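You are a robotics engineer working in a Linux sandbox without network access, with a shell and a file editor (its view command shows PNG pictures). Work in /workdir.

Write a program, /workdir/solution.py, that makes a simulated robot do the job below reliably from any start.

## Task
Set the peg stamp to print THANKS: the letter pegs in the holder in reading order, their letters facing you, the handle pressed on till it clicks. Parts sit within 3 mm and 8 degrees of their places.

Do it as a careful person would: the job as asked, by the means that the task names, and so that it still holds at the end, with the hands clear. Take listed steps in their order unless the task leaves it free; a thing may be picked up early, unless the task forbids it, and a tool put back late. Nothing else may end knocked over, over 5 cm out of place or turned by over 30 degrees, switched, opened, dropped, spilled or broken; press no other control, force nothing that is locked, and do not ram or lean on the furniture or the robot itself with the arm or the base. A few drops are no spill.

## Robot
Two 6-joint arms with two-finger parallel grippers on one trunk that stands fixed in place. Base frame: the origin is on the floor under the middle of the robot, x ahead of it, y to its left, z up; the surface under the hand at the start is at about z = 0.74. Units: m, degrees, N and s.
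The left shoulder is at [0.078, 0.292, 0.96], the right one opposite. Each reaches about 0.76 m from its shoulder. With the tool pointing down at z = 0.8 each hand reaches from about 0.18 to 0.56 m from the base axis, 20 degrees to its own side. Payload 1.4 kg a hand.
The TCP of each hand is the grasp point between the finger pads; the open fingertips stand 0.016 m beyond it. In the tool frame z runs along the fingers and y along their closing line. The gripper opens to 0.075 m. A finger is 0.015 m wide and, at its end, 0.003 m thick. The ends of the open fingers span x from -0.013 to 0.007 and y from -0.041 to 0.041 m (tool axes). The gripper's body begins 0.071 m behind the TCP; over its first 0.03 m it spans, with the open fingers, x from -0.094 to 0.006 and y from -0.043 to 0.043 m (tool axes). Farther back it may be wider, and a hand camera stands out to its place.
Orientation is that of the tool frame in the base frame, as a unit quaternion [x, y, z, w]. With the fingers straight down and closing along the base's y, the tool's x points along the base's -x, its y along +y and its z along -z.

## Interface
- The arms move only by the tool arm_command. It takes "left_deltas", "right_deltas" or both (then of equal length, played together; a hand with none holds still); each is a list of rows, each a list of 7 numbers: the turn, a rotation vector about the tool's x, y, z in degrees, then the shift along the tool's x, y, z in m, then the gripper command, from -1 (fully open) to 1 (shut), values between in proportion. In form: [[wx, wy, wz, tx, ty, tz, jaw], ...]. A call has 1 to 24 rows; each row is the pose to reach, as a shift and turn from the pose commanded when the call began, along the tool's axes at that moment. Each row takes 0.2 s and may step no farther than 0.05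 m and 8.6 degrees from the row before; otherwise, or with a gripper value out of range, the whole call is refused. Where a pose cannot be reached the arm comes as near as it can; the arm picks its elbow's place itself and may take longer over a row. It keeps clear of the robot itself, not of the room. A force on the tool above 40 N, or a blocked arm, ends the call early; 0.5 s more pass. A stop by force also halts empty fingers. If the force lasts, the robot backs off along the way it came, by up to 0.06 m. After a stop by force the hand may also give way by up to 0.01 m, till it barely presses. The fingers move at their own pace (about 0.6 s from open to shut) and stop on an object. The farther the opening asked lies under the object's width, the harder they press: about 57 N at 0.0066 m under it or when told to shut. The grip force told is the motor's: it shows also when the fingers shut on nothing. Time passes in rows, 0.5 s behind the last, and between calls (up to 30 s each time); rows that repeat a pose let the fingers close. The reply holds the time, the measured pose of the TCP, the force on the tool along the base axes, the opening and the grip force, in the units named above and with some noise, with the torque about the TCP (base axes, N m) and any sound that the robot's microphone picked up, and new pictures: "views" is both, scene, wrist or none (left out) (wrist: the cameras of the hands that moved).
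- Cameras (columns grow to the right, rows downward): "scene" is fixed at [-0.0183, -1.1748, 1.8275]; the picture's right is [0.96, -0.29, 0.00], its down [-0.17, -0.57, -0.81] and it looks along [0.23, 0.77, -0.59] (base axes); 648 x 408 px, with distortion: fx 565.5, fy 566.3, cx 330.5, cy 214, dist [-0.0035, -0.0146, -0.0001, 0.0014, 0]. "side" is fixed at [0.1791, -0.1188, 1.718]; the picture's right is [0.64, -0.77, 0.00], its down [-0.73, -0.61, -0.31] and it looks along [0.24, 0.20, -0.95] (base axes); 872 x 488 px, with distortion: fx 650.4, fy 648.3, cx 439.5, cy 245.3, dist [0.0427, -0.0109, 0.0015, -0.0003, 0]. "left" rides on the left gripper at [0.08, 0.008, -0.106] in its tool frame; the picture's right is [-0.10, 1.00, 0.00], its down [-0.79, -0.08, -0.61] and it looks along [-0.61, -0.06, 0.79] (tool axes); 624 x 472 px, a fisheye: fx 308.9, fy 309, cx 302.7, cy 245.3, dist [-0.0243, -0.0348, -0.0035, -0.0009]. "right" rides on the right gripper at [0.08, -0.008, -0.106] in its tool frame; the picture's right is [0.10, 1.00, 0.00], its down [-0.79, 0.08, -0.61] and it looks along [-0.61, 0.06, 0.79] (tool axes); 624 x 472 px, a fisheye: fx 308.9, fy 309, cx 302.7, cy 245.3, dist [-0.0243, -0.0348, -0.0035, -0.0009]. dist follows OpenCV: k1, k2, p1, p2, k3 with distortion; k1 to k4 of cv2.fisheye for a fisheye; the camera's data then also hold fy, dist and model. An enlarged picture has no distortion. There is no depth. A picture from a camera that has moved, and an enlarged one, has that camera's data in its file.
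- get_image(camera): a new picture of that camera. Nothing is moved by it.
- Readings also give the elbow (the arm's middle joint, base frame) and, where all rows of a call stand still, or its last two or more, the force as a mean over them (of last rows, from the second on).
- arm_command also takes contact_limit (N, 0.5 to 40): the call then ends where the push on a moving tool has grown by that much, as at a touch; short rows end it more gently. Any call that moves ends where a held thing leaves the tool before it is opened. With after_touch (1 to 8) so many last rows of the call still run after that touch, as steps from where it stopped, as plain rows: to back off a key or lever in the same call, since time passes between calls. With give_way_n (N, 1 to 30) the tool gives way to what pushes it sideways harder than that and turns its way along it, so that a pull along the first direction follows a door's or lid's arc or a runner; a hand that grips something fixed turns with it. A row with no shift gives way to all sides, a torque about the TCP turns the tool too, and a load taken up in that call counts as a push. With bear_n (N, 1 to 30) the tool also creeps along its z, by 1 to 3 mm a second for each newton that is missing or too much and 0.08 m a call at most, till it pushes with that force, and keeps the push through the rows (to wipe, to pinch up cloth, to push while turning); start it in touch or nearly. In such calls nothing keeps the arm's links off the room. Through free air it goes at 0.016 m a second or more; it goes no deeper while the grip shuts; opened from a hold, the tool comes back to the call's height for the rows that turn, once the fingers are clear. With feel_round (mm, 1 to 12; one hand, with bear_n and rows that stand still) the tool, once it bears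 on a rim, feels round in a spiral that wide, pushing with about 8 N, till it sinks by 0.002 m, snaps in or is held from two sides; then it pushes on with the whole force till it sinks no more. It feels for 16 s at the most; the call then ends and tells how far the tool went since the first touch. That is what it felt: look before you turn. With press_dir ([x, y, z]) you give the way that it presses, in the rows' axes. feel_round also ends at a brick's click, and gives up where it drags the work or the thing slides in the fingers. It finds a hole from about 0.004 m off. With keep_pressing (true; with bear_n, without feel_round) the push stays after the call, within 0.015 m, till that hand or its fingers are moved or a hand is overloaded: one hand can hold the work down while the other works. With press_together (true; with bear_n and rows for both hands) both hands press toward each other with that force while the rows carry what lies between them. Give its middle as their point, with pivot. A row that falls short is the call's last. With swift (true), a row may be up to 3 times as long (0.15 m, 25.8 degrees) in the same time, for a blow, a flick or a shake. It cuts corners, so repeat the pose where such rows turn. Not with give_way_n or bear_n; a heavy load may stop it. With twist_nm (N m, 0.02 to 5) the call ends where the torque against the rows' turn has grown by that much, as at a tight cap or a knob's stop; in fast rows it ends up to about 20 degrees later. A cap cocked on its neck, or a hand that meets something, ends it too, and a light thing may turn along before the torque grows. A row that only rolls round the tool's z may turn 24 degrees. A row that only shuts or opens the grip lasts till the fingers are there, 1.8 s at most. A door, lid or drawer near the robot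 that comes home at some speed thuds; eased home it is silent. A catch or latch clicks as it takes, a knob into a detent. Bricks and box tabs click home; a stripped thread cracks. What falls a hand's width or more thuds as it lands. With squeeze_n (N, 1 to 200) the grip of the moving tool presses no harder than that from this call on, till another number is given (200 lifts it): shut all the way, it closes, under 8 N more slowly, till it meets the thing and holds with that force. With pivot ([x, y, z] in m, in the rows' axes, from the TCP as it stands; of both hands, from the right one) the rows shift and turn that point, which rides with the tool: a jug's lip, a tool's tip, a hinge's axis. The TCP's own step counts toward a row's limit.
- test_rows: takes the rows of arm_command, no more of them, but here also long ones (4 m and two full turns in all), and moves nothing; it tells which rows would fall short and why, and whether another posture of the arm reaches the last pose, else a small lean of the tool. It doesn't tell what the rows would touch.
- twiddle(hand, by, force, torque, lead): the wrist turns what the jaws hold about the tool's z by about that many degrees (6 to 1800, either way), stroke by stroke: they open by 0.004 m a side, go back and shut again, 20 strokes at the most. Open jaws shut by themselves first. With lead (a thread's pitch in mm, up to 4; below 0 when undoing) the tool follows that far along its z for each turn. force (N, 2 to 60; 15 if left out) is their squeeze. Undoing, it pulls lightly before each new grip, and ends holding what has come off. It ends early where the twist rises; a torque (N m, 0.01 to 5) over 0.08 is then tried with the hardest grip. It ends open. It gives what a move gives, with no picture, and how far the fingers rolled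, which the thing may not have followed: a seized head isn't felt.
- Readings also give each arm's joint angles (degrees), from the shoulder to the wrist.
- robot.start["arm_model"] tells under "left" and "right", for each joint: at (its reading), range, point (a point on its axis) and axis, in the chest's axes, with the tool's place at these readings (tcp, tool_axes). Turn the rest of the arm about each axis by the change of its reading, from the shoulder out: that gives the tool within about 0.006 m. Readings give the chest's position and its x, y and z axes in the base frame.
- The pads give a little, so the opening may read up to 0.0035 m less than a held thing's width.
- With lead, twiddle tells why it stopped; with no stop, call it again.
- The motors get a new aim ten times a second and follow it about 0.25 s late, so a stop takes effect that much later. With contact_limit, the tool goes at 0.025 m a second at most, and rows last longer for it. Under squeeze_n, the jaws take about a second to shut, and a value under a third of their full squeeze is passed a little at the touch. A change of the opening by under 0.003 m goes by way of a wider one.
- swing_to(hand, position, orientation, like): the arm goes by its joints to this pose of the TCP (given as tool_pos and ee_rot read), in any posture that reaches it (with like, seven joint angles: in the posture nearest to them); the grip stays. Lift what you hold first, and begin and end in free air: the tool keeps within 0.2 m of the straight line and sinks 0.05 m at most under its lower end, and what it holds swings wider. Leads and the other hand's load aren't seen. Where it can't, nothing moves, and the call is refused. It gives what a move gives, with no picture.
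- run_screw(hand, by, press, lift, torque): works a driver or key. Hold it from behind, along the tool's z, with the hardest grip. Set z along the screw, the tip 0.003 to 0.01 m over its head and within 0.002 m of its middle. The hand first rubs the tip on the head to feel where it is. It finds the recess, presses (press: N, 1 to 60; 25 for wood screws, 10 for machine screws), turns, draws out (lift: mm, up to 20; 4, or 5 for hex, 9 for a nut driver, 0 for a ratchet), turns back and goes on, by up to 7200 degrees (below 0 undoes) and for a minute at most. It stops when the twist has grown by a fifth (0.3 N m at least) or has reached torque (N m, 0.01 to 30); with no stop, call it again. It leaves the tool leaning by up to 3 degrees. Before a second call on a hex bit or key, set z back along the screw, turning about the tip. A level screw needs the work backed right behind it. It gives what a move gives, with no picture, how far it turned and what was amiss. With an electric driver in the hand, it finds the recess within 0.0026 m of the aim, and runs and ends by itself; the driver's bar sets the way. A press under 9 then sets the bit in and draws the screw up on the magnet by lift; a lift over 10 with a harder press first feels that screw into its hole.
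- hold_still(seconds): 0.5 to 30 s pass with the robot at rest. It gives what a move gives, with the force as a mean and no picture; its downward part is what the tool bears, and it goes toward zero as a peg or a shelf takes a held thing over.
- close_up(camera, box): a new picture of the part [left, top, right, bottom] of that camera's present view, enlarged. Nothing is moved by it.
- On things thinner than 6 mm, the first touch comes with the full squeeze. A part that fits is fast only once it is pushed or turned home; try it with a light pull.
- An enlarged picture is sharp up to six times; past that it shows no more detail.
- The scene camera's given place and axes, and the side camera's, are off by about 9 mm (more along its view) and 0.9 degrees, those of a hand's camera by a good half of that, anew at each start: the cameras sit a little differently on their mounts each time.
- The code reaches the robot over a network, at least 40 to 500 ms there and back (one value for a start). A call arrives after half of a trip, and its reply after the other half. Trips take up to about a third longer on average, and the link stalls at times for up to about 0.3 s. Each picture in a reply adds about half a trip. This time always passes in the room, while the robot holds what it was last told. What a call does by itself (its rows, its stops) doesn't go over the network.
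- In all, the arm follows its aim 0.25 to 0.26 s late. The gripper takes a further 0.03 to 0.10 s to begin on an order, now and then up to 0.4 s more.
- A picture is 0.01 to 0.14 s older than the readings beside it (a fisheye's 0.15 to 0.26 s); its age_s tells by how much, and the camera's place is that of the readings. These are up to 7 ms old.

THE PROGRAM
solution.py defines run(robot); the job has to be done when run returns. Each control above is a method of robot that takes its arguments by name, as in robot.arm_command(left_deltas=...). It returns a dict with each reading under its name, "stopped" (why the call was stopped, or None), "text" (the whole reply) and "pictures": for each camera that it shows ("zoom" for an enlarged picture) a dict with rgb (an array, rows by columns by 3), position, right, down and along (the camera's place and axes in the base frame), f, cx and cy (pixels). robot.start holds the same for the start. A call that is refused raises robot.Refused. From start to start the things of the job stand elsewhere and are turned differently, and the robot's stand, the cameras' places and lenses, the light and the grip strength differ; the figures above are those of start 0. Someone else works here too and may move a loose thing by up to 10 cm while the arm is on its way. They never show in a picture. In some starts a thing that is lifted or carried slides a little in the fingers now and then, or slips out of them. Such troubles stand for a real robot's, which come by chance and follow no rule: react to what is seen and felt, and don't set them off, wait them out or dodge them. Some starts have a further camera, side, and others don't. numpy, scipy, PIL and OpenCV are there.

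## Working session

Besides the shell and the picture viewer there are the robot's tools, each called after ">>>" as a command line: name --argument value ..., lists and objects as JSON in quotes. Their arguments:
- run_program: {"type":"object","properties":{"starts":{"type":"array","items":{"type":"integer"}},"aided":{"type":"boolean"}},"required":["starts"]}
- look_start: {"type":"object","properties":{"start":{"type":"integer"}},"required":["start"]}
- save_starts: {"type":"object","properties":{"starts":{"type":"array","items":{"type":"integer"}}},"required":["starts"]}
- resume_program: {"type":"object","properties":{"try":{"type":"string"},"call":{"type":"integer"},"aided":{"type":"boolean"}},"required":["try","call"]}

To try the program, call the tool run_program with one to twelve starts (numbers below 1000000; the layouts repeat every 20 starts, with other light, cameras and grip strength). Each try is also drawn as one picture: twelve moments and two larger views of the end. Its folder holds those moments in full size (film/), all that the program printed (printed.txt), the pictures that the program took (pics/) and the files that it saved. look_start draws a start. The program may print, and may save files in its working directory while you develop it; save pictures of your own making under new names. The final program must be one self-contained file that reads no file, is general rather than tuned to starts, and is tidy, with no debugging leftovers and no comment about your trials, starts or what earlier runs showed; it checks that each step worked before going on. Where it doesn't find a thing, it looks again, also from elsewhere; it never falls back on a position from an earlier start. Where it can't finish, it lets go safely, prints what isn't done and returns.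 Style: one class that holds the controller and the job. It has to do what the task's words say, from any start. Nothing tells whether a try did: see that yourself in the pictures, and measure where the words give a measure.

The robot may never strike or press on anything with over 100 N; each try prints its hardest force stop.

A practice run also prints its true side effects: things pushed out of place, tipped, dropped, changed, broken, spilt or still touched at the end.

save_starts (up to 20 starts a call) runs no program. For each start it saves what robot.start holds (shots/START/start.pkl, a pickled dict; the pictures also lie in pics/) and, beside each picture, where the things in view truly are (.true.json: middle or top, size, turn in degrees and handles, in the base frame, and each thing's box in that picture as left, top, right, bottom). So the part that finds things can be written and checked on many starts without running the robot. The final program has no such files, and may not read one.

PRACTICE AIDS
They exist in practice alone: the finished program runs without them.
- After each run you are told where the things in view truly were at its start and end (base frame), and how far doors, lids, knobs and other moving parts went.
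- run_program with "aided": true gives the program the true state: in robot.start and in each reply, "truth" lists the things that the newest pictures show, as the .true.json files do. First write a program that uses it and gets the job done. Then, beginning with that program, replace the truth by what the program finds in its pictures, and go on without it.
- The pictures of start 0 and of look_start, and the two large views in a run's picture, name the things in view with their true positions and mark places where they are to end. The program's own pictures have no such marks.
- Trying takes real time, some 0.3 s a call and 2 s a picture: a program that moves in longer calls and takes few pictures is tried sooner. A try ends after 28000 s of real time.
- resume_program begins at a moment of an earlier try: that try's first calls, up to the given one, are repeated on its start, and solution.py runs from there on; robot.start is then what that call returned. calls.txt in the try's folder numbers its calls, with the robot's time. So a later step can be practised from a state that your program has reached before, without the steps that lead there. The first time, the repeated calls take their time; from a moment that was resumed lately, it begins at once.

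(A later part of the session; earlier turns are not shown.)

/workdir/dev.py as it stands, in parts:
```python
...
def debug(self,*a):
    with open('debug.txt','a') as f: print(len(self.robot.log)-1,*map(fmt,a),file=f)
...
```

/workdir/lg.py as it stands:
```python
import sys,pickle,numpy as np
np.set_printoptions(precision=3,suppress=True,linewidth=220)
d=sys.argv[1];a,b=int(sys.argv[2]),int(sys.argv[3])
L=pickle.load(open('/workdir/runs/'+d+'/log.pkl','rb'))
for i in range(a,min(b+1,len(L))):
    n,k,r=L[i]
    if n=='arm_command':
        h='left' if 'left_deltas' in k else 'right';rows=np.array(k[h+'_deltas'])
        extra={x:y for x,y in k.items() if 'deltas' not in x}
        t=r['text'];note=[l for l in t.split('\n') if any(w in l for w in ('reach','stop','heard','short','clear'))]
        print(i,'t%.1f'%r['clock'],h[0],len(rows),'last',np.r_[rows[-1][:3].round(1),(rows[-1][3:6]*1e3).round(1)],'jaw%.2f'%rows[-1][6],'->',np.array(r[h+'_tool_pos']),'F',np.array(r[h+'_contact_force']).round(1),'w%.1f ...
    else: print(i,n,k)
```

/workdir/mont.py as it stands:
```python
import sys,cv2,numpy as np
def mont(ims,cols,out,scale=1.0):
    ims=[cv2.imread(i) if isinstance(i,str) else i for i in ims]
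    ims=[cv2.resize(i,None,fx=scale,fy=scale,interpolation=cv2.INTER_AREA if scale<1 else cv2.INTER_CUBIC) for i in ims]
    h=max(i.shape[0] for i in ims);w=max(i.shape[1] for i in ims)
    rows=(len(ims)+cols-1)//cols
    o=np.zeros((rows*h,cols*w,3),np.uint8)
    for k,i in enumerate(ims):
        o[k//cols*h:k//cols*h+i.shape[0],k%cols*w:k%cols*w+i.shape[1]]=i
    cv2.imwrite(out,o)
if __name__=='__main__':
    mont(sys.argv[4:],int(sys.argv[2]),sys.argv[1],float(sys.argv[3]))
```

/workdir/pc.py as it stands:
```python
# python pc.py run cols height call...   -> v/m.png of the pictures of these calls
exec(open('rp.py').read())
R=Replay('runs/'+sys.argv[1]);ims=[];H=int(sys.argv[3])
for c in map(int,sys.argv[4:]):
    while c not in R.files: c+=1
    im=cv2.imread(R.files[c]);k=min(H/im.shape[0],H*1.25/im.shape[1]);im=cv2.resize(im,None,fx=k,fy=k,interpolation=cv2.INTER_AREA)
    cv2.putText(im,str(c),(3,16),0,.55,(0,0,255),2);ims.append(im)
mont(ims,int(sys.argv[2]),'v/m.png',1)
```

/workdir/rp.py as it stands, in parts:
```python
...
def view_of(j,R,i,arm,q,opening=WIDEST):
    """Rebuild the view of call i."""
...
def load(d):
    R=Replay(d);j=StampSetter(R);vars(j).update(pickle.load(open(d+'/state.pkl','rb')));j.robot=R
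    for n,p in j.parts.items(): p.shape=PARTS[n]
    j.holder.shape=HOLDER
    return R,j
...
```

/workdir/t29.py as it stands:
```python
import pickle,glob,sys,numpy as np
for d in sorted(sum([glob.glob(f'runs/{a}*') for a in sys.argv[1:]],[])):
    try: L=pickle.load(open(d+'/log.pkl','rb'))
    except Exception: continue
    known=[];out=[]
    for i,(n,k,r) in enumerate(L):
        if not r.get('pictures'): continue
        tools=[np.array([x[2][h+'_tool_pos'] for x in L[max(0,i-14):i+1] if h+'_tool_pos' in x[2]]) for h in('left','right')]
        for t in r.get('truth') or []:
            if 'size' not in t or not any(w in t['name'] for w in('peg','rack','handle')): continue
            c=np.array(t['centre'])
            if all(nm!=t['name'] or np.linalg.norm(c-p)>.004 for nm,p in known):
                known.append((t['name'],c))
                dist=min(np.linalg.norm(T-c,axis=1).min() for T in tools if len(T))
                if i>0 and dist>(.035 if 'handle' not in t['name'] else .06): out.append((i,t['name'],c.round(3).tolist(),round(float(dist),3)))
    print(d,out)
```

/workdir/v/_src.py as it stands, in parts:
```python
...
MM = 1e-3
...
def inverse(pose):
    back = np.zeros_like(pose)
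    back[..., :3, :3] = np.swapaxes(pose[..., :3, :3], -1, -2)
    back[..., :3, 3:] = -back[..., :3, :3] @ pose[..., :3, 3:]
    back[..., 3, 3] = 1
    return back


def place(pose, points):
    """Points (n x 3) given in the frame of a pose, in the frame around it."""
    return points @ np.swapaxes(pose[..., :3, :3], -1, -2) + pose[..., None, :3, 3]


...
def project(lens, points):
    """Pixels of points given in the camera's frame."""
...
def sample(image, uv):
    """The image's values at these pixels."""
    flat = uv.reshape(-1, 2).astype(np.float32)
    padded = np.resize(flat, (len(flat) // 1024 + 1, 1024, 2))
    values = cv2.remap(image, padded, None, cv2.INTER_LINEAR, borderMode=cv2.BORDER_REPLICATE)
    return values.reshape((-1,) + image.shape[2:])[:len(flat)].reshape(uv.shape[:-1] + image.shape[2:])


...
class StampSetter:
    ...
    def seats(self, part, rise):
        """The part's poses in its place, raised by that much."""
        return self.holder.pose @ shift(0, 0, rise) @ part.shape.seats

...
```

View /workdir/runs/021_start45/film.png

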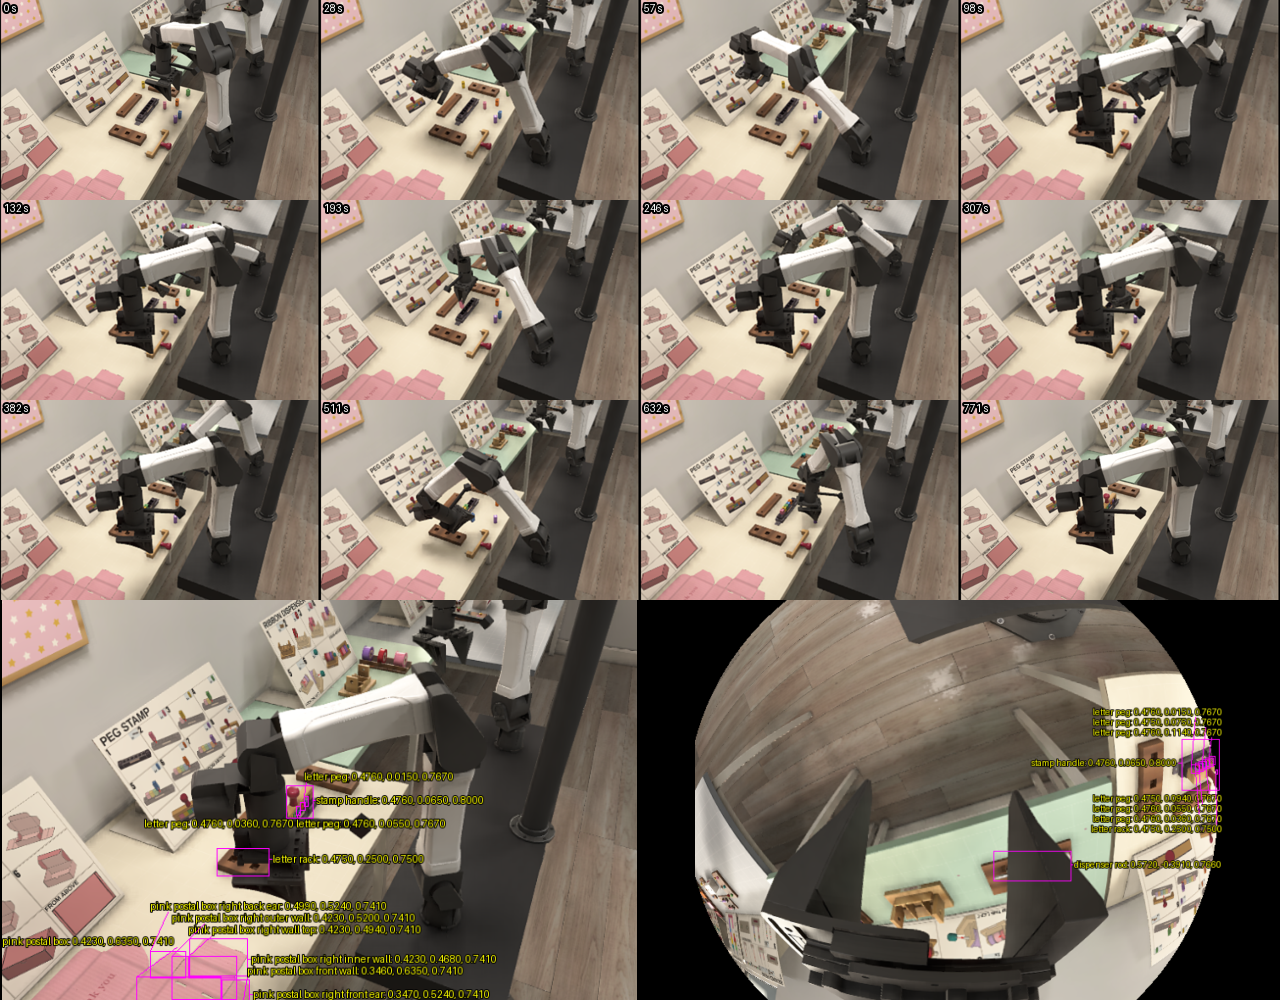

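```bash
cd /workdir; python t29.py 021 | cut -c1-900; for s in 40 56 45; do echo == $s; grep -B8 -A1 " down " runs/021_start$s/debug.txt | awk '/down/{c++} {print}' | sed -n 1,0p; done; grep -n "down\|seat" runs/021_start40/debug.txt | head -20
```

```text
runs/021_start40 [(98, 'letter peg', [0.425, 0.065, 0.767], 0.038), (140, 'letter peg', [0.425, 0.044, 0.767], 0.036), (172, 'letter peg', [0.425, 0.026, 0.767], 0.036), (201, 'letter peg', [0.425, 0.004, 0.767], 0.037), (287, 'letter peg', [0.426, -0.035, 0.767], 0.038)]
runs/021_start43 [(259, 'letter peg', [0.475, 0.036, 0.767], 0.037)]
runs/021_start44 [(121, 'letter peg', [0.525, 0.115, 0.767], 0.036), (155, 'letter peg', [0.525, 0.095, 0.767], 0.039), (307, 'letter peg', [0.525, 0.016, 0.767], 0.037)]
runs/021_start45 [(115, 'letter peg', [0.476, 0.093, 0.821], 0.041), (120, 'letter peg', [0.474, 0.095, 0.79], 0.04), (127, 'letter peg', [0.476, 0.094, 0.767], 0.045), (192, 'letter peg', [0.475, 0.076, 0.767], 0.035), (214, 'letter peg', [0.427, 0.059, 0.748], 0.101), (314, 'letter peg', [0.474, 0.037, 0.821], 0.035), (327, 'letter peg', [0.476, 0.035, 0.767], 0.044)]
runs/021_start47 [(152, 'letter peg', [0.426, 0.125, 0.767], 0.037), (214, 'letter peg', [0.426, 0.086, 0.767], 0.037), (243, 'letter peg', [0.426, 0.066, 0.767], 0.035)]
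runs/021_start48 [(99, 'letter peg', [0.374, 0.015, 0.767], 0.037), (130, 'letter peg', [0.375, -0.005, 0.767], 0.037), (147, 'letter peg', [0.244, -0.048, 0.786], 0.036), (155, 'letter peg', [0.244, -0.048, 0.761], 0.036), (186, 'letter peg', [0.375, -0.026, 0.767], 0.037), (216, 'letter peg', [0.375, -0.044, 0.767], 0.038), (268, 'letter peg', [0.267, -0.066, 0.787], 0.036), (276, 'letter peg', [0.269, -0.065, 0.761], 0.035), (303, 'letter peg', [0.376, -0.084, 0.767], 0.039)]
runs/021_start51 [(5, 'letter rack', [0.475, 0.1, 0.75], 0.232), (5, 'peg holder', [0.475, -0.085, 0.758], 0.28), (5, 'handle rest', [0.575, -0.085, 0.749], 0.348), (5, 'letter rack', [0.475, -0.27, 0.75], 0.341), (93, 'letter peg', [0.476, -0.035, 0.767], 0.037), (184, 'letter peg', [0.474, -0.075, 0.767], 0.037), (217, 'letter peg', [0.475, -0.096, 0.767], 0.035), (246, 'letter peg', [0.475, -0.115, 0.767], 0.035)]
runs/021_start52 [(120, 'letter peg', [0.425, 0.115, 0.767], 0.036), (149, 'letter peg', [0.425, 0.096, 0.767], 0.038), (181, 'letter peg', [0.426, 0.075, 0.767], 0.037), (202, 'letter peg', [0.327, 0.0, 0.785], 0.038), (210, 'letter peg', [0.326, 0.002, 0.761], 0.037), (237, 'letter peg', [0.426, 0.056, 0.767], 0.037), (297, 'letter peg', [0.425, 0.035, 0.767], 0.039), (350, 'stamp handle', [0.311, 0.109, 0.784], 0.061), (352, 'stamp handle', [0.321, 0.0, 0.776], 0.064), (361, 'stamp handle', [0.321, -0.001, 0.753], 0.064)]
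runs/021_start53 [(5, 'letter rack', [0.525, 0.3, 0.75], 0.346), (5, 'handle rest', [0.658, 0.143, 0.749], 0.382), (324, 'stamp handle', [0.662, 0.108, 0.796], 0.075), (328, 'stamp handle', [0.405, 0.219, 0.779], 0.077), (338, 'stamp handle', [0.41, 0.221, 0.753], 0.076)]
runs/021_start54 [(89, 'letter peg', [0.525, 0.115, 0.767], 0.037), (120, 'letter peg', [0.525, 0.095, 0.767], 0.035), (151, 'letter peg', [0.526, 0.075, 0.767], 0.038), (182, 'letter peg', [0.525, 0.055, 0.767], 0.037), (215, 'letter peg', [0.525, 0.035, 0.767], 0.039), (248, 'letter peg', [0.525, 0.016, 0.767], 0.035)]
runs/021_start55 [(99, 'letter peg', [0.426, 0.115, 0.767], 0.04), (200, 'letter peg', [0.426, 0.055, 0.767], 0.037), (219, 'letter peg', [0.354, 0.02, 0.787], 0.036), (255, 'letter peg', [0.426, 0.036, 0.767], 0.036), (285, 'letter peg', [0.425, 0.015, 0.767], 0.035)]
runs/021_start56 [(98, 'letter peg', [0.375, 0.065, 0.767], 0.039), (128, 'letter peg', [0.375, 0.044, 0.767], 0.038), (174, 'letter peg', [0.376, 0.025, 0.767], 0.041), (235, 'letter peg', [0.376, 0.004, 0.767], 0.038), (267, 'letter peg', [0.376, -0.015, 0.767], 0.038), (296, 'letter peg', [0.376, -0.034, 0.767], 0.037), (326, 'stamp handle', [0.258, -0.087, 0.775], 0.061), (334, 'stamp handle', [0.259, -0.082, 0.753], 0.06)]
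== 40
84 deliver T 0 5.807e-05 [0.43 0.07 0.78]
== 56
84    settle [-0.7 0.5 0.1|-2.2 -1.4 -4.2]
== 45
83 holder score 0.98 col 0.77 seen 163 sd [0.1 0.2 0.0|0.1 0.1 0.2] [-0.0 0.5 -0.0|0.0 1.1 -0.3]
28:93 down [-0.1 -0.1 -0.0|0.4 -0.5 7.7] [ 0.2 -0.6  0.8]
31:99 seat T True score 0.94 col 0.83 seen 45 sd [1.3 0.7 0.7|0.2 0.7 1.1] [0.4 0.1 -0.5|0.0 -0.4 -0.8]
54:125 down [0.3 -0.3 -0.0|1.0 0.4 14.4] [1.8 1.5 2.6]
55:126 down [0.4 -0.4 -0.0|1.3 0.7 14.5] [1.2 2.6 2. ]
56:127 down [0.6 -0.5 -0.0|1.9 1.5 14.5] [2.9 2.8 1.8]
57:128 down [0.6 -0.6 -0.1|2.6 1.2 15.1] [ 9.8 10.7  1.7]
63:134 down [0.2 -0.2 -0.1|0.8 -0.0 14.1] [1.5 0.3 2.9]
64:135 down [-0.3 0.2 -0.1|-0.1 -1.0 6.1] [1.9 2.2 0.1]
67:141 seat H True score 0.94 col 0.83 seen 43 sd [1.4 0.7 0.7|0.2 0.7 0.9] [0.2 -0.4 0.2|0.1 -0.0 -1.6]
89:166 down [-0.4 -0.3 0.0|1.0 -0.5 11.8] [ 1.8 -1.8  1.6]
90:167 down [-0.1 -0.1 0.0|0.7 0.2 7.0] [ 3.  -2.6 -0.2]
93:173 seat A True score 0.92 col 0.86 seen 34 sd [1.1 0.8 0.7|0.2 0.7 1.1] [-0.5 -0.4 -0.1|-0.3 0.1 -2.2]
114:196 down [-0.1 -0.1 -0.1|0.8 -0.6 7.9] [0.7 0.  0.7]
117:202 seat N True score 0.93 col 0.88 seen 38 sd [1.2 1.4 0.7|0.4 0.6 0.9] [0.0 -0.1 -0.7|0.1 -0.3 -1.5]
139:229 down [0.1 -0.0 0.1|-0.5 0.1 5.7] [-0.7 -1.3  0.9]
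142:235 seat K True score 0.94 col 0.87 seen 45 sd [1.1 0.6 0.7|0.1 0.7 0.6] [-0.0 -0.1 1.2|0.4 0.2 -0.5]
155:252 put down [0.0 0.0 -0.1|-0.1 0.4 -1.3] [-0.3  0.1  0.5]
178:282 down [-0.0 -0.1 0.1|-0.3 0.1 6.3] [0.7 0.4 0.8]
181:288 seat S True score 0.94 col 0.84 seen 45 sd [1.6 0.7 0.7|0.2 0.7 1.2] [0.2 0.1 1.1|0.8 0.3 -1.0]
184:291 seat T True score 0.77 col 0.88 seen 35 sd [0.7 0.9 0.8|0.7 0.3 0.4] [0.4 -0.8 0.0|0.5 -1.4 0.5]
```

```bash
cd /workdir; awk '$1>=205 && $1<=232' runs/021_start53/debug.txt; echo; awk '$1>=305 && $1<=345' runs/021_start44/debug.txt; echo;  awk '$1>=355 && $1<=366' runs/021_start45/debug.txt; echo; awk '$1>=300 && $1<=315' runs/021_start48/debug.txt
```

```text
207 letters K 0.968 [ 0.    0.   -0.91 -0.88  0.32  0.5   2.28 -0.56]
207 plan K right [-90.7 90.7 52.4|-0.0 -11.3 17.5]
213 pregrasp score 0.87 col 0.82 seen 90 sd [1.1 0.3 0.7|0.1 0.6 0.1] [-0.1 0.5 0.1|0.8 0.5 -4.0] 0.004161
213    settle [-0.1 -0.3 0.0|-10.3 -19.3 18.9]
214    settle [-0.1 -0.1 -0.2|0.8 -2.3 0.9]
215    settle [0.1 -0.3 -0.3|2.1 -1.4 -1.5]
216    settle [-0.1 0.1 -0.2|-0.3 -1.6 -2.3]
217 pregrasp score 0.92 col 0.81 seen 69 sd [2.1 0.3 2.3|0.3 0.6 0.2] [-0.2 0.0 -0.1|-0.7 1.1 0.4] 0.004161
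217    settle [0.1 -0.0 0.1|0.2 -2.3 -1.8]
218    settle [0.1 0.1 -0.0|1.0 -1.4 2.0]
219    settle [-0.1 -0.4 -0.0|1.6 -0.5 4.0]
220    settle [-0.1 0.3 -0.2|0.3 -0.6 -2.5]
221    settle [0.1 -0.6 -0.1|1.0 -0.5 2.4]
222    settle [-0.0 -0.2 -0.1|-0.2 -0.7 -0.2]
223 grip 0.0152
223 TROUBLE RuntimeError('a pose is out of reach')
224 load score 0.89 col 0.69 seen 50 sd [3.7 0.6 3.4|0.4 0.7 0.4] [0.2 -1.6 0.4|1.2 0.1 -0.8]
224 deliver K 33 6.989 [0.42 0.16 0.76]
228 load score 0.94 col 0.73 seen 50 sd [3.7 0.7 3.4|0.4 0.8 0.4] [0.6 -0.5 -1.1|0.1 0.1 -0.0]
230 put down [-0.2 0.1 0.0|-1.0 -1.0 0.9] [0.5 1.3 0.7]

307 holder score 0.98 col 0.88 seen 123 sd [0.3 0.4 0.1|0.0 0.4 0.3] [0.0 -0.1 0.0|0.3 -0.2 0.6]
308    read [1.   0.28 0.95 0.28 0.   0.   0.   0.  ]
308 seat S True score 0.88 col 0.83 seen 29 sd [0.8 1.0 0.8|0.3 0.8 0.5] [0.2 0.2 0.9|-0.1 0.0 -0.5]
310 holder score 0.93 col 0.85 seen 195 sd [0.1 0.2 0.1|0.1 0.1 0.1] [-0.4 -0.4 -0.1|0.1 -0.4 0.2]
311    read [ 2.35 -0.49  0.47 -0.51  0.    0.    0.    0.  ]
311 seat T True score 0.71 col 0.82 seen 38 sd [0.5 0.6 0.5|0.6 0.2 0.4] [-0.4 0.1 0.0|0.3 -0.3 -0.1]
311    read [2.24 0.28 1.1  0.21 0.   0.   0.   0.  ]
311 seat H True score 0.77 col 0.78 seen 45 sd [0.5 0.6 0.6|0.8 0.2 0.5] [-0.1 0.3 -0.4|0.1 -0.1 0.1]
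311    read [2.02 0.51 0.17 0.51 0.   0.   0.   0.  ]
311 seat A True score 0.77 col 0.93 seen 57 sd [0.6 0.7 0.7|0.7 0.2 0.4] [0.4 0.2 0.7|0.1 0.2 0.2]
311    read [2.04 0.45 1.03 0.46 0.   0.   0.   0.  ]
311 seat N True score 0.79 col 0.76 seen 45 sd [0.8 0.7 0.8|0.8 0.2 0.5] [-0.5 0.2 0.5|0.2 0.4 0.0]
311    read [2.12 0.46 0.38 0.55 0.   0.   0.   0.  ]
311 seat K True score 0.77 col 0.69 seen 36 sd [0.7 0.7 0.8|0.7 0.3 0.5] [0.2 -0.0 1.1|0.4 0.6 -0.0]
311    read [1.5  0.15 0.48 0.16 0.   0.   0.   0.  ]
311 seat S True score 0.82 col 0.90 seen 35 sd [0.8 0.9 0.9|0.7 0.4 0.5] [0.0 0.5 1.0|0.4 0.4 -0.1]
319 TROUBLE RuntimeError('there is no way to move handle')
325 plan handle right [-84.9 35.2 -35.2|-7.8 -35.8 25.7]
329 pregrasp score 0.88 col 0.66 seen 161 sd [0.1 0.3 0.1|0.2 0.6 0.1] [-0.1 -0.3 0.1|-0.5 1.6 -1.3] 0.003007
329    settle [-0.4 1.0 -0.1|-8.1 -20.1 10.2]
330    settle [0.2 -0.3 -0.2|1.4 1.2 5.9]
331    settle [0.1 -0.0 0.0|0.3 1.1 2.2]
332 pregrasp score 0.93 col 0.67 seen 157 sd [0.1 0.3 0.1|0.2 0.4 0.1] [0.1 0.1 -0.1|1.1 -0.5 0.8] 0.003007
332    settle [0.0 -0.1 0.2|0.9 2.4 3.4]
333    settle [0.1 -0.2 0.2|0.2 1.3 3.0]
334    settle [-0.1 -0.4 0.2|1.0 -0.5 -0.4]
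335 grip 0.009
337 load score 0.88 col 0.69 seen 106 sd [0.1 0.3 0.2|0.3 0.4 0.1] [-0.6 -0.4 -0.1|-0.0 -0.3 0.4]
337 deliver handle 50 10.26 [0.35 0.14 0.75]
340 load score 0.94 col 0.70 seen 104 sd [0.1 0.3 0.2|0.3 0.4 0.1] [0.0 -0.1 0.1|0.1 0.2 0.1]
342 put down [-0.3 -0.0 0.1|-0.2 0.8 -0.8] [-0.4 -0.5  0.8]

356 holder score 0.97 col 0.88 seen 148 sd [0.2 0.2 0.0|0.0 0.2 0.3] [0.0 -0.1 0.0|-0.2 0.0 0.6]
357    read [0.97 0.21 0.89 0.22 0.   0.   0.   0.  ]
357 seat S True score 0.92 col 0.85 seen 36 sd [0.9 1.3 0.7|0.4 0.6 0.8] [0.4 0.1 0.1|0.2 -0.4 -0.9]
359 holder score 0.94 col 0.77 seen 204 sd [0.1 0.2 0.1|0.1 0.1 0.1] [0.1 -0.2 -0.0|-0.4 -0.3 -0.2]
360    read [ 0.57 -0.6  -0.02 -0.6   0.    0.    0.    0.  ]
360 seat T False score 0.20 col 0.14 seen 45 sd [1.5 2.0 1.7|0.8 0.4 0.6] [-0.0 0.0 -0.0|-0.0 0.0 -0.7]
360    read [2.25 0.14 1.11 0.12 0.   0.   0.   0.  ]
360 seat H True score 0.73 col 0.53 seen 57 sd [0.5 0.7 0.8|0.7 0.2 0.5] [-0.2 -0.5 0.7|0.1 -0.8 0.3]
360    read [2.05 0.52 0.17 0.5  0.   0.   0.   0.  ]
360 seat A True score 0.90 col 0.94 seen 47 sd [0.5 0.7 0.6|0.8 0.1 0.5] [0.0 0.1 -0.2|0.1 0.0 0.3]
360    read [2.09 0.45 1.04 0.47 0.   0.   0.   0.  ]
360 seat N True score 0.82 col 0.86 seen 41 sd [0.8 0.8 0.9|0.8 0.2 0.5] [-0.4 0.2 -0.7|0.2 0.3 0.3]
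360    read [2.1  0.42 0.36 0.46 0.   0.   0.   0.  ]
360 seat K True score 0.60 col 0.46 seen 37 sd [0.7 0.9 0.8|0.7 0.3 0.5] [-0.4 -0.2 0.1|0.3 0.5 0.6]
360    read [ 1.26 -0.03  0.26 -0.05  0.    0.    0.    0.  ]
360 seat S True score 0.85 col 0.88 seen 30 sd [0.8 0.9 0.8|0.7 0.4 0.5] [0.1 0.4 0.1|0.5 0.5 0.3]
360 TROUBLE RuntimeError('the word is not set right')
363 letters T 0.9353 [ 2.21 -0.5   0.43 -1.05  0.    0.    0.    0.  ]
365 holder score 0.93 col 0.82 seen 209 sd [0.1 0.2 0.1|0.1 0.1 0.1] [0.1 -0.2 0.0|-0.4 -0.0 -0.5]
366    read [ 1.47 -0.57  0.15 -0.49  0.    0.    0.    0.  ]
366 seat T True score 0.25 col 0.27 seen 47 sd [1.2 0.6 1.6|0.8 0.3 0.5] [-0.2 -0.1 0.2|0.0 -0.2 0.4]
366    read [2.29 0.18 1.15 0.16 0.   0.   0.   0.  ]
366 seat H True score 0.75 col 0.74 seen 56 sd [0.5 0.6 0.7|0.6 0.1 0.4] [-0.2 -0.2 0.8|0.1 -0.8 0.2]
366    read [2.04 0.51 0.17 0.5  0.   0.   0.   0.  ]
366 seat A True score 0.88 col 0.94 seen 46 sd [0.5 0.7 0.6|0.8 0.1 0.5] [-0.2 0.2 -0.4|0.1 -0.0 0.2]
366    read [2.07 0.47 1.03 0.48 0.   0.   0.   0.  ]
366 seat N True score 0.84 col 0.86 seen 40 sd [0.7 0.7 1.0|0.8 0.2 0.5] [-0.4 0.3 -0.8|0.2 0.3 0.2]
366    read [2.16 0.49 0.43 0.51 0.   0.   0.   0.  ]
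366 seat K True score 0.52 col 0.54 seen 36 sd [0.7 0.8 0.8|0.7 0.3 0.5] [-0.2 0.0 0.6|0.3 0.6 0.4]
366    read [1.49 0.14 0.5  0.14 0.   0.   0.   0.  ]
366 seat S True score 0.87 col 0.88 seen 27 sd [0.8 0.9 0.9|0.7 0.4 0.5] [0.2 0.5 0.1|0.4 0.5 0.2]

303 holder score 0.99 col 0.85 seen 241 sd [0.1 0.2 0.0|0.0 0.1 0.2] [-0.6 0.0 -0.1|0.9 -0.3 0.5]
304    read [ 1.01 -0.15  0.95  0.31  0.    0.    0.    0.  ]
304 seat S True score 0.93 col 0.84 seen 56 sd [1.3 0.6 0.6|0.2 0.5 0.8] [-0.6 0.4 0.0|0.3 0.3 -1.2]
306 holder score 0.83 col 0.78 seen 199 sd [0.1 0.2 0.1|0.1 0.1 0.1] [0.1 -0.2 -0.0|-0.9 -0.0 -0.3]
307    read [ 2.29 -0.32  0.46 -0.44  0.    0.    0.    0.  ]
307 seat T True score 0.84 col 0.87 seen 35 sd [0.7 0.7 0.9|0.7 0.4 0.4] [-0.5 0.2 -0.2|0.4 -0.7 -0.1]
307    read [2.31 0.66 1.13 0.4  0.   0.   0.   0.  ]
307 seat H True score 0.85 col 0.87 seen 37 sd [0.6 0.7 0.9|0.7 0.3 0.5] [-0.2 0.4 0.5|0.4 -0.6 0.2]
307    read [ 0.46 -0.54 -0.42 -0.54  0.42  0.    0.    0.  ]
307 seat A False score 0.28 col 0.19 seen 63 sd [1.1 1.6 1.2|0.8 0.2 0.7] [0.4 0.1 0.1|-0.1 0.5 13.3]
307    read [2.06 0.47 1.03 0.49 0.   0.   0.   0.  ]
307 seat N True score 0.56 col 0.95 seen 58 sd [0.6 0.7 0.8|0.8 0.2 0.5] [0.1 0.2 0.3|0.1 0.1 0.3]
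307    read [2.15 0.55 0.49 0.64 0.   0.   0.   0.  ]
307 seat K True score 0.66 col 0.50 seen 47 sd [0.6 0.8 0.8|0.8 0.2 0.5] [0.0 0.2 -1.2|0.1 0.3 0.4]
307    read [2.02 0.33 0.87 0.34 0.   0.   0.   0.  ]
307 seat S True score 0.83 col 0.89 seen 38 sd [0.5 0.7 0.7|0.8 0.2 0.5] [0.0 0.5 -0.7|0.3 0.8 0.4]
307 TROUBLE RuntimeError('the word is not set right')
310 letters A 0.9151 [2.12 0.56 0.18 0.56 0.   0.   0.   0.  ]
312 holder score 0.92 col 0.80 seen 199 sd [0.1 0.3 0.2|0.2 0.1 0.2] [0.2 -0.3 -0.1|-0.2 -0.7 -0.7]
313    read [ 2.22 -0.31  0.42 -0.46  0.    0.    0.    0.  ]
313 seat T True score 0.82 col 0.90 seen 35 sd [0.7 0.7 0.9|0.7 0.4 0.5] [-0.8 0.2 0.1|0.3 -0.5 0.1]
313    read [2.29 0.43 1.11 0.42 0.   0.   0.   0.  ]
313 seat H True score 0.87 col 0.81 seen 44 sd [0.7 0.8 0.8|0.7 0.2 0.5] [-0.0 0.3 0.8|0.3 -0.4 0.4]
313    read [1.95 0.62 0.29 0.56 0.   0.   0.   0.  ]
313 seat A True score 0.70 col 0.88 seen 47 sd [0.6 0.6 0.8|0.8 0.2 0.5] [0.0 0.5 1.2|0.2 -0.9 0.4]
313    read [2.09 0.47 1.04 0.47 0.   0.   0.   0.  ]
313 seat N True score 0.56 col 0.95 seen 58 sd [0.6 0.7 0.8|0.8 0.2 0.5] [0.1 0.3 0.7|0.1 -0.1 0.4]
313    read [2.16 0.56 0.5  0.64 0.   0.   0.   0.  ]
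313 seat K True score 0.66 col 0.45 seen 47 sd [0.6 0.7 0.8|0.8 0.2 0.5] [-0.2 0.2 -1.2|0.1 0.5 0.5]
313    read [2.08 0.34 0.92 0.34 0.   0.   0.   0.  ]
313 seat S True score 0.88 col 0.89 seen 37 sd [0.5 0.7 0.7|0.7 0.2 0.4] [0.4 0.6 -0.3|0.6 1.0 0.3]
```

```bash
cd /workdir; python lg.py 021_start40 112 137 0 | cut -c1-200; awk '$1>=112 && $1<=141' runs/021_start40/debug.txt; python pc.py 021_start45 2 500 360 366; cp v/m.png v/m1.png; python pc.py 021_start48 2 500 307 313
```

```text
112 close_up {'camera': 'right', 'box': [264, 155, 363, 297]}
113 t291.8 r 20 last [ -22.6    2.2 -125.5  -60.   166.3  -18.8] jaw1.00 -> [0.427 0.039 0.852] F [-1.1 -0.1  0.2] w14.9    
114 t293.0 r 2 last [0. 0. 0. 0. 0. 0.] jaw1.00 -> [0.428 0.039 0.852] F [-0.7  0.4  0. ] w14.9    
115 close_up {'camera': 'right', 'box': [266, 159, 363, 297]}
116 close_up {'camera': 'right', 'box': [279, 0, 371, 304]}
117 t296.4 r 4 last [-1.8 -0.7 -1.9  0.6 -2.   1.4] jaw1.00 -> [0.428 0.038 0.848] F [-1.6 -0.6  1. ] w14.9    
118 t298.7 r 7 last [ 0.4 -0.2 -0.2  0.9  0.1 20.3] jaw1.00 -> [0.43  0.041 0.832] F [-1.3 -0.8 -0.2] w14.9    
119 t300.3 r 3 last [-0.1  0.8 -0.   3.7 -0.5  6. ] jaw1.00 -> [0.428 0.039 0.823] F [0.4 0.5 0.4] w14.9    
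120 t302.0 r 4 last [-0.2  0.3  0.   1.7  0.1  8.3] jaw1.00 -> [0.427 0.038 0.816] F [-1.5 -1.2  0.9] w14.9    
121 close_up {'camera': 'right', 'box': [266, 157, 363, 298]}
122 close_up {'camera': 'right', 'box': [269, 0, 393, 352]}
123 t305.7 r 3 last [ 1.7 -0.8 -0.1 -3.8 -0.3 -7.1] jaw1.00 -> [0.428 0.038 0.815] F [ 0.7  0.2 -2. ] w14.8    
124 t307.2 r 3 last [ 0.  -0.3 -0.  -0.8 -0.2 -1.8] jaw1.00 -> [0.429 0.04  0.819] F [-0.1 -1.5 -1.2] w14.8    
125 t310.7 r 13 last [-0.2  0.  -0.   2.4  1.  17.2] jaw1.00 -> [0.429 0.04  0.812] F [1.8 1.5 2.6] w14.8    
126 t315.2 r 18 last [ 0.2 -0.2  0.  -0.1 -1.2 -2.2] jaw1.00 -> [0.429 0.04  0.812] F [1.2 2.6 2. ] w14.8    
127 t319.7 r 18 last [ 0.  -0.  -0.   0.4 -0.5 -0.1] jaw1.00 -> [0.43  0.041 0.812] F [2.9 2.8 1.8] w14.8    
128 t324.4 r 18 last [ 0.   0.  -0.   0.6 -0.7 -0.1] jaw1.00 -> [0.431 0.04  0.812] F [ 9.8 10.7  1.7] w14.8    
129 t326.3 r 5 last [ -0.2   0.5  -0.3  -3.1   1.7 -18.8] jaw1.00 -> [0.43  0.04  0.825] F [ 0.1  0.7 -0.1] w14.8    
130 t328.2 r 5 last [-0.7 -0.   0.6  1.6  2.7 10.6] jaw1.00 -> [0.427 0.038 0.818] F [-0.3 -1.7 -0.2] w14.8    
131 close_up {'camera': 'right', 'box': [263, 155, 360, 297]}
132 close_up {'camera': 'right', 'box': [270, 0, 394, 349]}
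133 t332.1 r 3 last [ 0.7 -0.9 -0.1 -3.3 -1.1 -6.5] jaw1.00 -> [0.427 0.04  0.818] F [1.9 1.8 0.3] w14.8    
134 t335.4 r 12 last [-0.2  0.9 -0.1  5.5  0.  21. ] jaw1.00 -> [0.428 0.04  0.811] F [1.5 0.3 2.9] w14.8    
135 t339.9 r 18 last [ 0.5 -0.6  0.  -1.8 -2.1 -6.5] jaw1.00 -> [0.427 0.04  0.803] F [1.9 2.2 0.1] w14.8    
136 t341.2 r 2 last [-0.5  0.5 -0.1  1.   0.9  2.2] jaw1.00 -> [0.428 0.038 0.803] F [-10.   -8.6  -0.5] w14.8    
137 t342.7 r 2 last [0. 0. 0. 0. 0. 0.] jaw0.25 -> [0.428 0.039 0.804] F [-1.6 -2.  -0.7] w27.7    
112 load score 0.89 col 0.72 seen 51 sd [0.9 0.6 0.8|0.2 0.8 0.8] [-0.4 -0.7 2.5|0.0 0.8 -0.4]
112 deliver H 0 0.4134 [0.43 0.05 0.78]
115 load score 0.89 col 0.64 seen 50 sd [0.7 0.7 1.0|0.2 0.8 0.8] [-0.4 -0.6 -1.9|0.3 0.0 -0.1]
116 holder score 0.97 col 0.85 seen 136 sd [0.3 0.2 0.0|0.0 0.2 0.3] [0.4 0.8 0.1|0.7 0.3 -1.2]
116    settle [-0.9 -1.3 -2.0|-1.0 1.6 2.1]
117    settle [-0.0 0.1 0.0|-1.1 -0.2 -1.3]
118    settle [0.5 -0.2 -0.0|0.5 1.9 5.6]
119    settle [-0.0 0.1 -0.0|-1.0 -0.2 -2.9]
121 load score 0.94 col 0.60 seen 50 sd [0.7 0.6 0.8|0.2 0.7 0.7] [-0.0 0.9 -0.2|0.2 -0.1 0.0]
122 holder score 0.79 col 0.81 seen 157 sd [0.2 0.2 0.0|0.1 0.2 0.2] [0.0 -0.0 -0.0|0.1 -0.1 -0.5]
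122    settle [-0.5 1.4 -0.1|-0.1 -0.3 -2.2]
123    settle [-0.3 0.3 -0.1|-0.2 -1.4 -4.1]
124    settle [-0.1 0.1 -0.1|0.8 -0.3 -0.1]
125 down [0.3 -0.3 -0.0|1.0 0.4 14.4] [1.8 1.5 2.6]
126 down [0.4 -0.4 -0.0|1.3 0.7 14.5] [1.2 2.6 2. ]
127 down [0.6 -0.5 -0.0|1.9 1.5 14.5] [2.9 2.8 1.8]
128 down [0.6 -0.6 -0.1|2.6 1.2 15.1] [ 9.8 10.7  1.7]
129    settle [0.2 -0.4 0.1|1.9 0.1 0.0]
131 load score 0.93 col 0.59 seen 50 sd [0.8 0.6 0.8|0.2 0.7 0.7] [-0.1 0.2 0.1|-0.0 0.0 -0.1]
132 holder score 0.80 col 0.84 seen 154 sd [0.3 0.3 0.1|0.1 0.2 0.3] [0.1 0.1 0.1|-0.7 0.6 -0.0]
132    settle [-0.3 0.2 -0.1|1.3 -1.2 -0.4]
133    settle [0.1 0.1 -0.1|-0.0 -0.5 -0.2]
134 down [0.2 -0.2 -0.1|0.8 -0.0 14.1] [1.5 0.3 2.9]
135 down [-0.3 0.2 -0.1|-0.1 -1.0 6.1] [1.9 2.2 0.1]
140 holder score 0.97 col 0.81 seen 158 sd [0.2 0.3 0.0|0.1 0.4 0.3] [0.0 -0.0 -0.0|0.6 -0.2 0.7]
141    read [ 1.2  -0.08  1.23  0.53  0.    0.    0.    0.  ]
141 seat H True score 0.94 col 0.83 seen 43 sd [1.4 0.7 0.7|0.2 0.7 0.9] [0.2 -0.4 0.2|0.1 -0.0 -1.6]
```

View /workdir/v/m1.png

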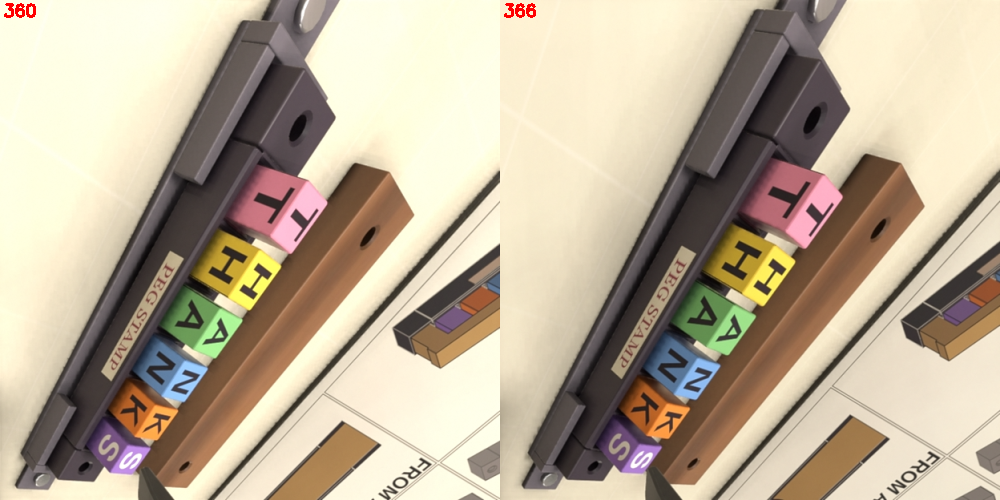

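View /workdir/v/m.png

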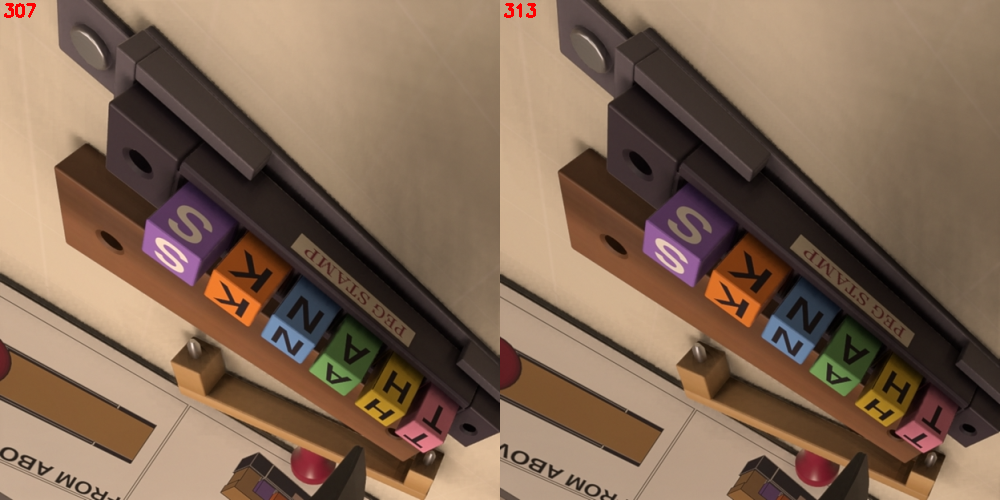

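```bash
cd /workdir; cat rp.py | head -60; python - <<'E'
import glob,re,numpy as np
for d in sorted(glob.glob('runs/02[01]_*')):
    c={}
    for l in open(d+'/debug.txt'):
        w=l.split()
        if len(w)>7 and w[1]=='seat': c.setdefault(w[2],[]).append(float(w[7]))
    hs=[float(l.split()[3]) for l in open(d+'/debug.txt') if ' holder score' in l]
    print(d[5:],' '.join('%s:%s'%(k[:2],'/'.join('%d'%(100*x) for x in v)) for k,v in c.items()),'holder min %.2f'%min(hs))
E
```

```text
import glob,os,pickle,json,time,sys
SRC=''.join(open(f).read() for f in sorted(glob.glob('/workdir/p/[a-z]_*.py')))
open('/workdir/v/_src.py','w').write(SRC)
exec(compile(SRC,'/workdir/v/_src.py','exec'))
from mont import mont
np.set_printoptions(precision=2,suppress=True,linewidth=200)
class Done(BaseException): pass
class Replay:
    class Refused(Exception): pass
    def __init__(s,d,check=True):
        s.d=d;s.log=pickle.load(open(d+'/log.pkl','rb'));s.i=0;s.check=check
        s.files={};fs=sorted(glob.glob(d+'/pics/*.png'),key=lambda f:int(os.path.basename(f).split('_')[0]));fs=[f for f in fs if not os.path.basename(f).startswith('000')]
        for i,(n,k,r) in enumerate(s.log[1:],1):
            for cam in r.get('pictures',{}): s.files[i]=fs.pop(0) if fs else None
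        s.start=s.log[0][2]
    def reply(s,i):
        r=dict(s.log[i][2]);r['pictures']={c:{**p,'rgb':cv2.imread(s.files[i])[...,::-1].copy()} for c,p in r['pictures'].items()};return r
    def __getattr__(s,n):
        def f(**k):
            s.i+=1
            if s.i>=len(s.log): raise Done('end of log')
            if s.log[s.i][0]!=n: raise Done(f'diverged at {s.i}: {n} vs {s.log[s.i][0]}')
            return s.reply(s.i)
        return f
def view_of(j,R,i,arm,q,opening=WIDEST):
    """Rebuild the view of call i."""
    class One:
        def get_image(s,**k): return R.reply(i)
        close_up=get_image
    keep=j.robot;j.robot=One();arm.opening=opening;zoom=R.log[i][0]=='close_up'
    v=j.look(arm,np.array([[.4,0,.75]]) if zoom else None);j.robot=keep
    if q is not None: v.q=q;j.locate(v)
    v.call=i
    return v
def show(v,things=(),k=1,cols=((255,0,255),(0,255,0),(0,255,255)),occ=()):
    im=np.clip(v.image[...,::-1]*215,0,255).astype(np.uint8).copy()
    if k!=1: im=cv2.resize(im,None,fx=k,fy=k,interpolation=cv2.INTER_CUBIC)
    for n,(shape,pose) in enumerate(things):
        P=outline(shape,pose,v,list(occ))[0]
        for u in project(v,place(inverse(v.pose)@pose,P)):
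            cv2.circle(im,tuple((((u+.5)*k-.5)*16).astype(int)),10,cols[n%len(cols)],-1,cv2.LINE_AA,4)
    return im
def truths(R,upto=None):
    out={}
    for n,k,r in R.log[:upto]:
        for t in r.get('truth') or []:
            if 'size' in t: out[t['name'],tuple(np.round(t['centre'],2))]=t
    return list(out.values())
def restore(d):
    R=Replay(d);j=StampSetter(R);c=pickle.load(open(d+'/cal.pkl','rb'));j.holder.pose=c['holder'];arms={a.name:a for a in j.arms}
    for a,(e,w,s,f) in zip(j.arms,c['arms']): a.errors,a.white,a.sightings,a.finger_sightings=e,w,s,f
    views=[view_of(j,R,i,arms[n],q) for i,n,q,z in c['V'] if not z]
    j.poster=j.poster_at(j.holder.pose@shift(.14,0,0),20*DEG)
    return R,j,views,c
def load(d):
    R=Replay(d);j=StampSetter(R);vars(j).update(pickle.load(open(d+'/state.pkl','rb')));j.robot=R
    for n,p in j.parts.items(): p.shape=PARTS[n]
    j.holder.shape=HOLDER
    return R,j
def fmt(a):
020_start21 T:85/79 H:85/66 A:86/94 N:86/92 K:84/61 S:77/86 ha:76 holder min 0.90
020_start22 T:85/33/32/91 H:87/89/87/77 A:88/94/79/95 N:83/76/88/88 K:65/54/56/48 S:88/91/86/88 ha:78 holder min 0.70
020_start26 T:83/79/86 H:71/80/80 A:69/93/94 N:79/95/95 K:76/57/59 S:77/87/88 ha:75 holder min 0.68
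020_start29 T:88/89 H:86/82 A:92/86 N:87/81 K:84/78 S:86/83 ha:75 holder min 0.75
020_start30 T:88/87/90 H:88/81/87 A:89/77/84 N:89/94/89 K:82/56/75 S:86/86/87 ha:81 holder min 0.75
020_start37 T:82/88 H:87/73 A:92/95 N:88/94 K:87/49 S:89/91 ha:75 holder min 0.24
020_start38 T:88/84/85 H:91/85/85 A:87/78/74 N:77/94/93 K:86/82/83 S:87/91/89 ha:82 holder min 0.64
020_start42 T:85/87 H:85/87 A:88/94 N:83/77 K:75/52 S:86/91 ha:82 holder min 0.68
021_start40 T:83/88 H:83/84 A:86/95 N:88/92 K:87/71 S:84/89 ha:76 holder min 0.73
021_start43 T:76/81 H:80/69 A:77/74 N:81/90 K:85/74 S:77/90 ha:78 holder min 0.82
021_start44 T:81/82 H:88/78 A:91/93 N:89/76 K:86/69 S:83/90 ha:60 holder min 0.81
021_start45 T:86/14/27 H:86/53/74 A:92/94/94 N:90/86/86 K:85/46/54 S:85/88/88 ha:77 holder min 0.78
021_start47 T:87/78 H:87/87 A:81/94 N:87/78 K:82/65 S:83/89 ha:76 holder min 0.00
021_start48 T:93/87/90 H:90/87/81 A:93/19/88 N:89/95/95 K:82/50/45 S:84/89/89 ha:73 holder min 0.00
021_start51 T:84/91 H:88/78 A:85/93 N:85/81 K:79/51 S:85/90 ha:83 holder min 0.69
021_start52 T:80/90 H:86/83 A:83/87 N:90/94 K:77/69 S:83/82 ha:78 holder min 0.83
021_start53 T:93/76 H:86/83 A:87/91 N:92/94 K:82/70 S:92/91 ha:70 holder min 0.70
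021_start54 T:90/85 H:84/85 A:87/95 N:92/82 K:85/80 S:83/89 ha:81 holder min 0.84
021_start55 T:82/80 H:85/78 A:91/78 N:83/95 K:84/62 S:72/86 ha:82 holder min 0.90
021_start56 T:88/88 H:88/89 A:92/94 N:90/75 K:69/81 S:87/91 ha:81 holder min 0.74
```

```bash
cd /workdir; for d in 021_start47 021_start48 020_start37; do grep -B3 -A3 "holder score 0.[0-5]" runs/$d/debug.txt; echo; done; cat > t41.py <<'E'
from rp import *
for d,calls in (('runs/021_start45',[360,366,363]),('runs/020_start22',[])):
    R,j=load(d)
    for i in calls:
        arm=[a for a in j.arms if a.name==R.log[i][1]['camera']][0]
        v=view_of(j,R,i,arm,None)
        print(i,arm.name,'white',arm.white,[a.white for a in j.arms])
        for L in 'THK':
            pose=j.seats(j.parts[L],0)[0]
            for nm,pt in (('front',[-8,6,4]),('top',[-6,6,18])):
                uv=project(v,place(inverse(v.pose)@pose,np.array([pt])*MM))
                rgb=sample(v.image,uv)[0];lg=np.log(rgb);r,b=lg[0]-lg[1],lg[2]-lg[1]
                print('  ',L,nm,rgb,'hue %.0f sat %.2f light %.2f'%(np.degrees(np.arctan2(b,r)),np.hypot(r,b),lg[1]+max(r,b,0)))
E
python t41.py
```

```text
304    settle [0.2 0.5 -0.4|0.2 1.4 -0.2]
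305    settle [-0.2 -0.1 0.1|0.8 0.1 -0.1]
306 down [0.0 0.6 0.2|-1.4 -0.4 -0.5] [-3.6  2.9  6.5]
311 holder score 0.00 col 0.00 seen 0 sd [1.0 1.0 1.0|2.0 2.0 2.0] [0.0 0.0 0.0|0.0 0.0 0.0]
312 seat handle True score 0.92 col 0.76 seen 178 sd [0.1 0.3 0.2|0.2 0.1 0.1] [0.1 -1.3 0.0|-1.0 0.7 0.3]

368    settle [-0.2 0.2 0.1|0.3 0.5 -0.1]
369 down [-0.0 -0.1 0.1|1.1 -0.3 0.8] [-1.8  2.4  2.8]
370 press [0.0 -0.5 0.5|2.6 -0.4 -0.3] [-1.8  3.   4.1] True
375 holder score 0.00 col 0.00 seen 0 sd [0.5 1.0 0.8|0.9 0.4 0.6] [0.1 -0.0 -0.0|0.3 -0.2 -0.4]
376 seat handle True score 0.94 col 0.73 seen 147 sd [0.1 0.4 0.2|0.2 0.1 0.1] [0.1 -0.0 0.1|0.7 -0.4 0.0]

359    settle [-0.3 0.4 -0.1|0.1 -0.8 0.6]
360 down [0.1 -0.0 0.0|0.8 0.4 0.3] [-1.  -1.9  2.2]
361 press [0.1 -1.0 -0.4|3.4 -0.1 -0.8] [-0.9 -2.5  3.6] True
366 holder score 0.24 col 0.24 seen 0 sd [0.4 1.0 0.8|1.4 0.6 0.9] [0.2 0.0 -0.0|-0.4 0.8 0.6]
367 seat handle True score 0.93 col 0.75 seen 143 sd [0.1 0.5 0.3|0.2 0.1 0.1] [0.1 0.5 -0.2|1.2 1.1 0.2]
Traceback (most recent call last):
  File "/workdir/t41.py", line 3, in <module>
    R,j=load(d)
        ~~~~^^^
  File "/workdir/rp.py", line 56, in load
    R=Replay(d);j=StampSetter(R);vars(j).update(pickle.load(open(d+'/state.pkl','rb')));j.robot=R
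                                                ~~~~~~~~~~~^^^^^^^^^^^^^^^^^^^^^^^^^^^
AttributeError: Can't get attribute 'Refused' on <module '__main__' from '/workdir/t41.py'>
```

```bash
cd /workdir; sed -i 's/^class Done(BaseException): pass/class Done(BaseException): pass\nclass Refused(Exception): pass/' rp.py; sed -i 's/^from rp import \*/from rp import */' t41.py; python t41.py
```

```text
360 left white [272.07 254.78 222.77] [array([272.07, 254.78, 222.77], dtype=float32), array([252.68, 245.29, 222.58], dtype=float32)]
   T front [0.77 0.48 0.61] hue 27 sat 0.51 light -0.27
   T top [0.96 0.77 0.99] hue 49 sat 0.33 light -0.01
   H front [0.74 0.65 0.24] hue -83 sat 0.99 light -0.30
   H top [0.96 1.02 0.48] hue -95 sat 0.75 light 0.02
   K front [0.68 0.4  0.2 ] hue -53 sat 0.89 light -0.38
   K top [0.96 0.71 0.39] hue -64 sat 0.67 light -0.04
366 left white [272.07 254.78 222.77] [array([272.07, 254.78, 222.77], dtype=float32), array([252.68, 245.29, 222.58], dtype=float32)]
   T front [0.68 0.43 0.54] hue 25 sat 0.50 light -0.39
   T top [0.96 0.7  0.9 ] hue 39 sat 0.39 light -0.04
   H front [0.69 0.6  0.23] hue -82 sat 0.98 light -0.38
   H top [0.96 0.97 0.44] hue -91 sat 0.78 light -0.03
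   K front [0.66 0.39 0.19] hue -52 sat 0.87 light -0.42
   K top [0.93 0.65 0.39] hue -56 sat 0.62 light -0.07
363 left white [272.07 254.78 222.77] [array([272.07, 254.78, 222.77], dtype=float32), array([252.68, 245.29, 222.58], dtype=float32)]
   T front [0.68 0.43 0.53] hue 25 sat 0.50 light -0.39
   T top [0.96 0.71 0.91] hue 39 sat 0.39 light -0.04
   H front [0.68 0.6  0.23] hue -83 sat 0.96 light -0.38
   H top [0.92 0.84 0.34] hue -84 sat 0.90 light -0.08
   K front [0.08 0.12 0.18] hue 127 sat 0.55 light -1.72
   K top [0.4  0.61 0.41] hue -137 sat 0.59 light -0.49
```

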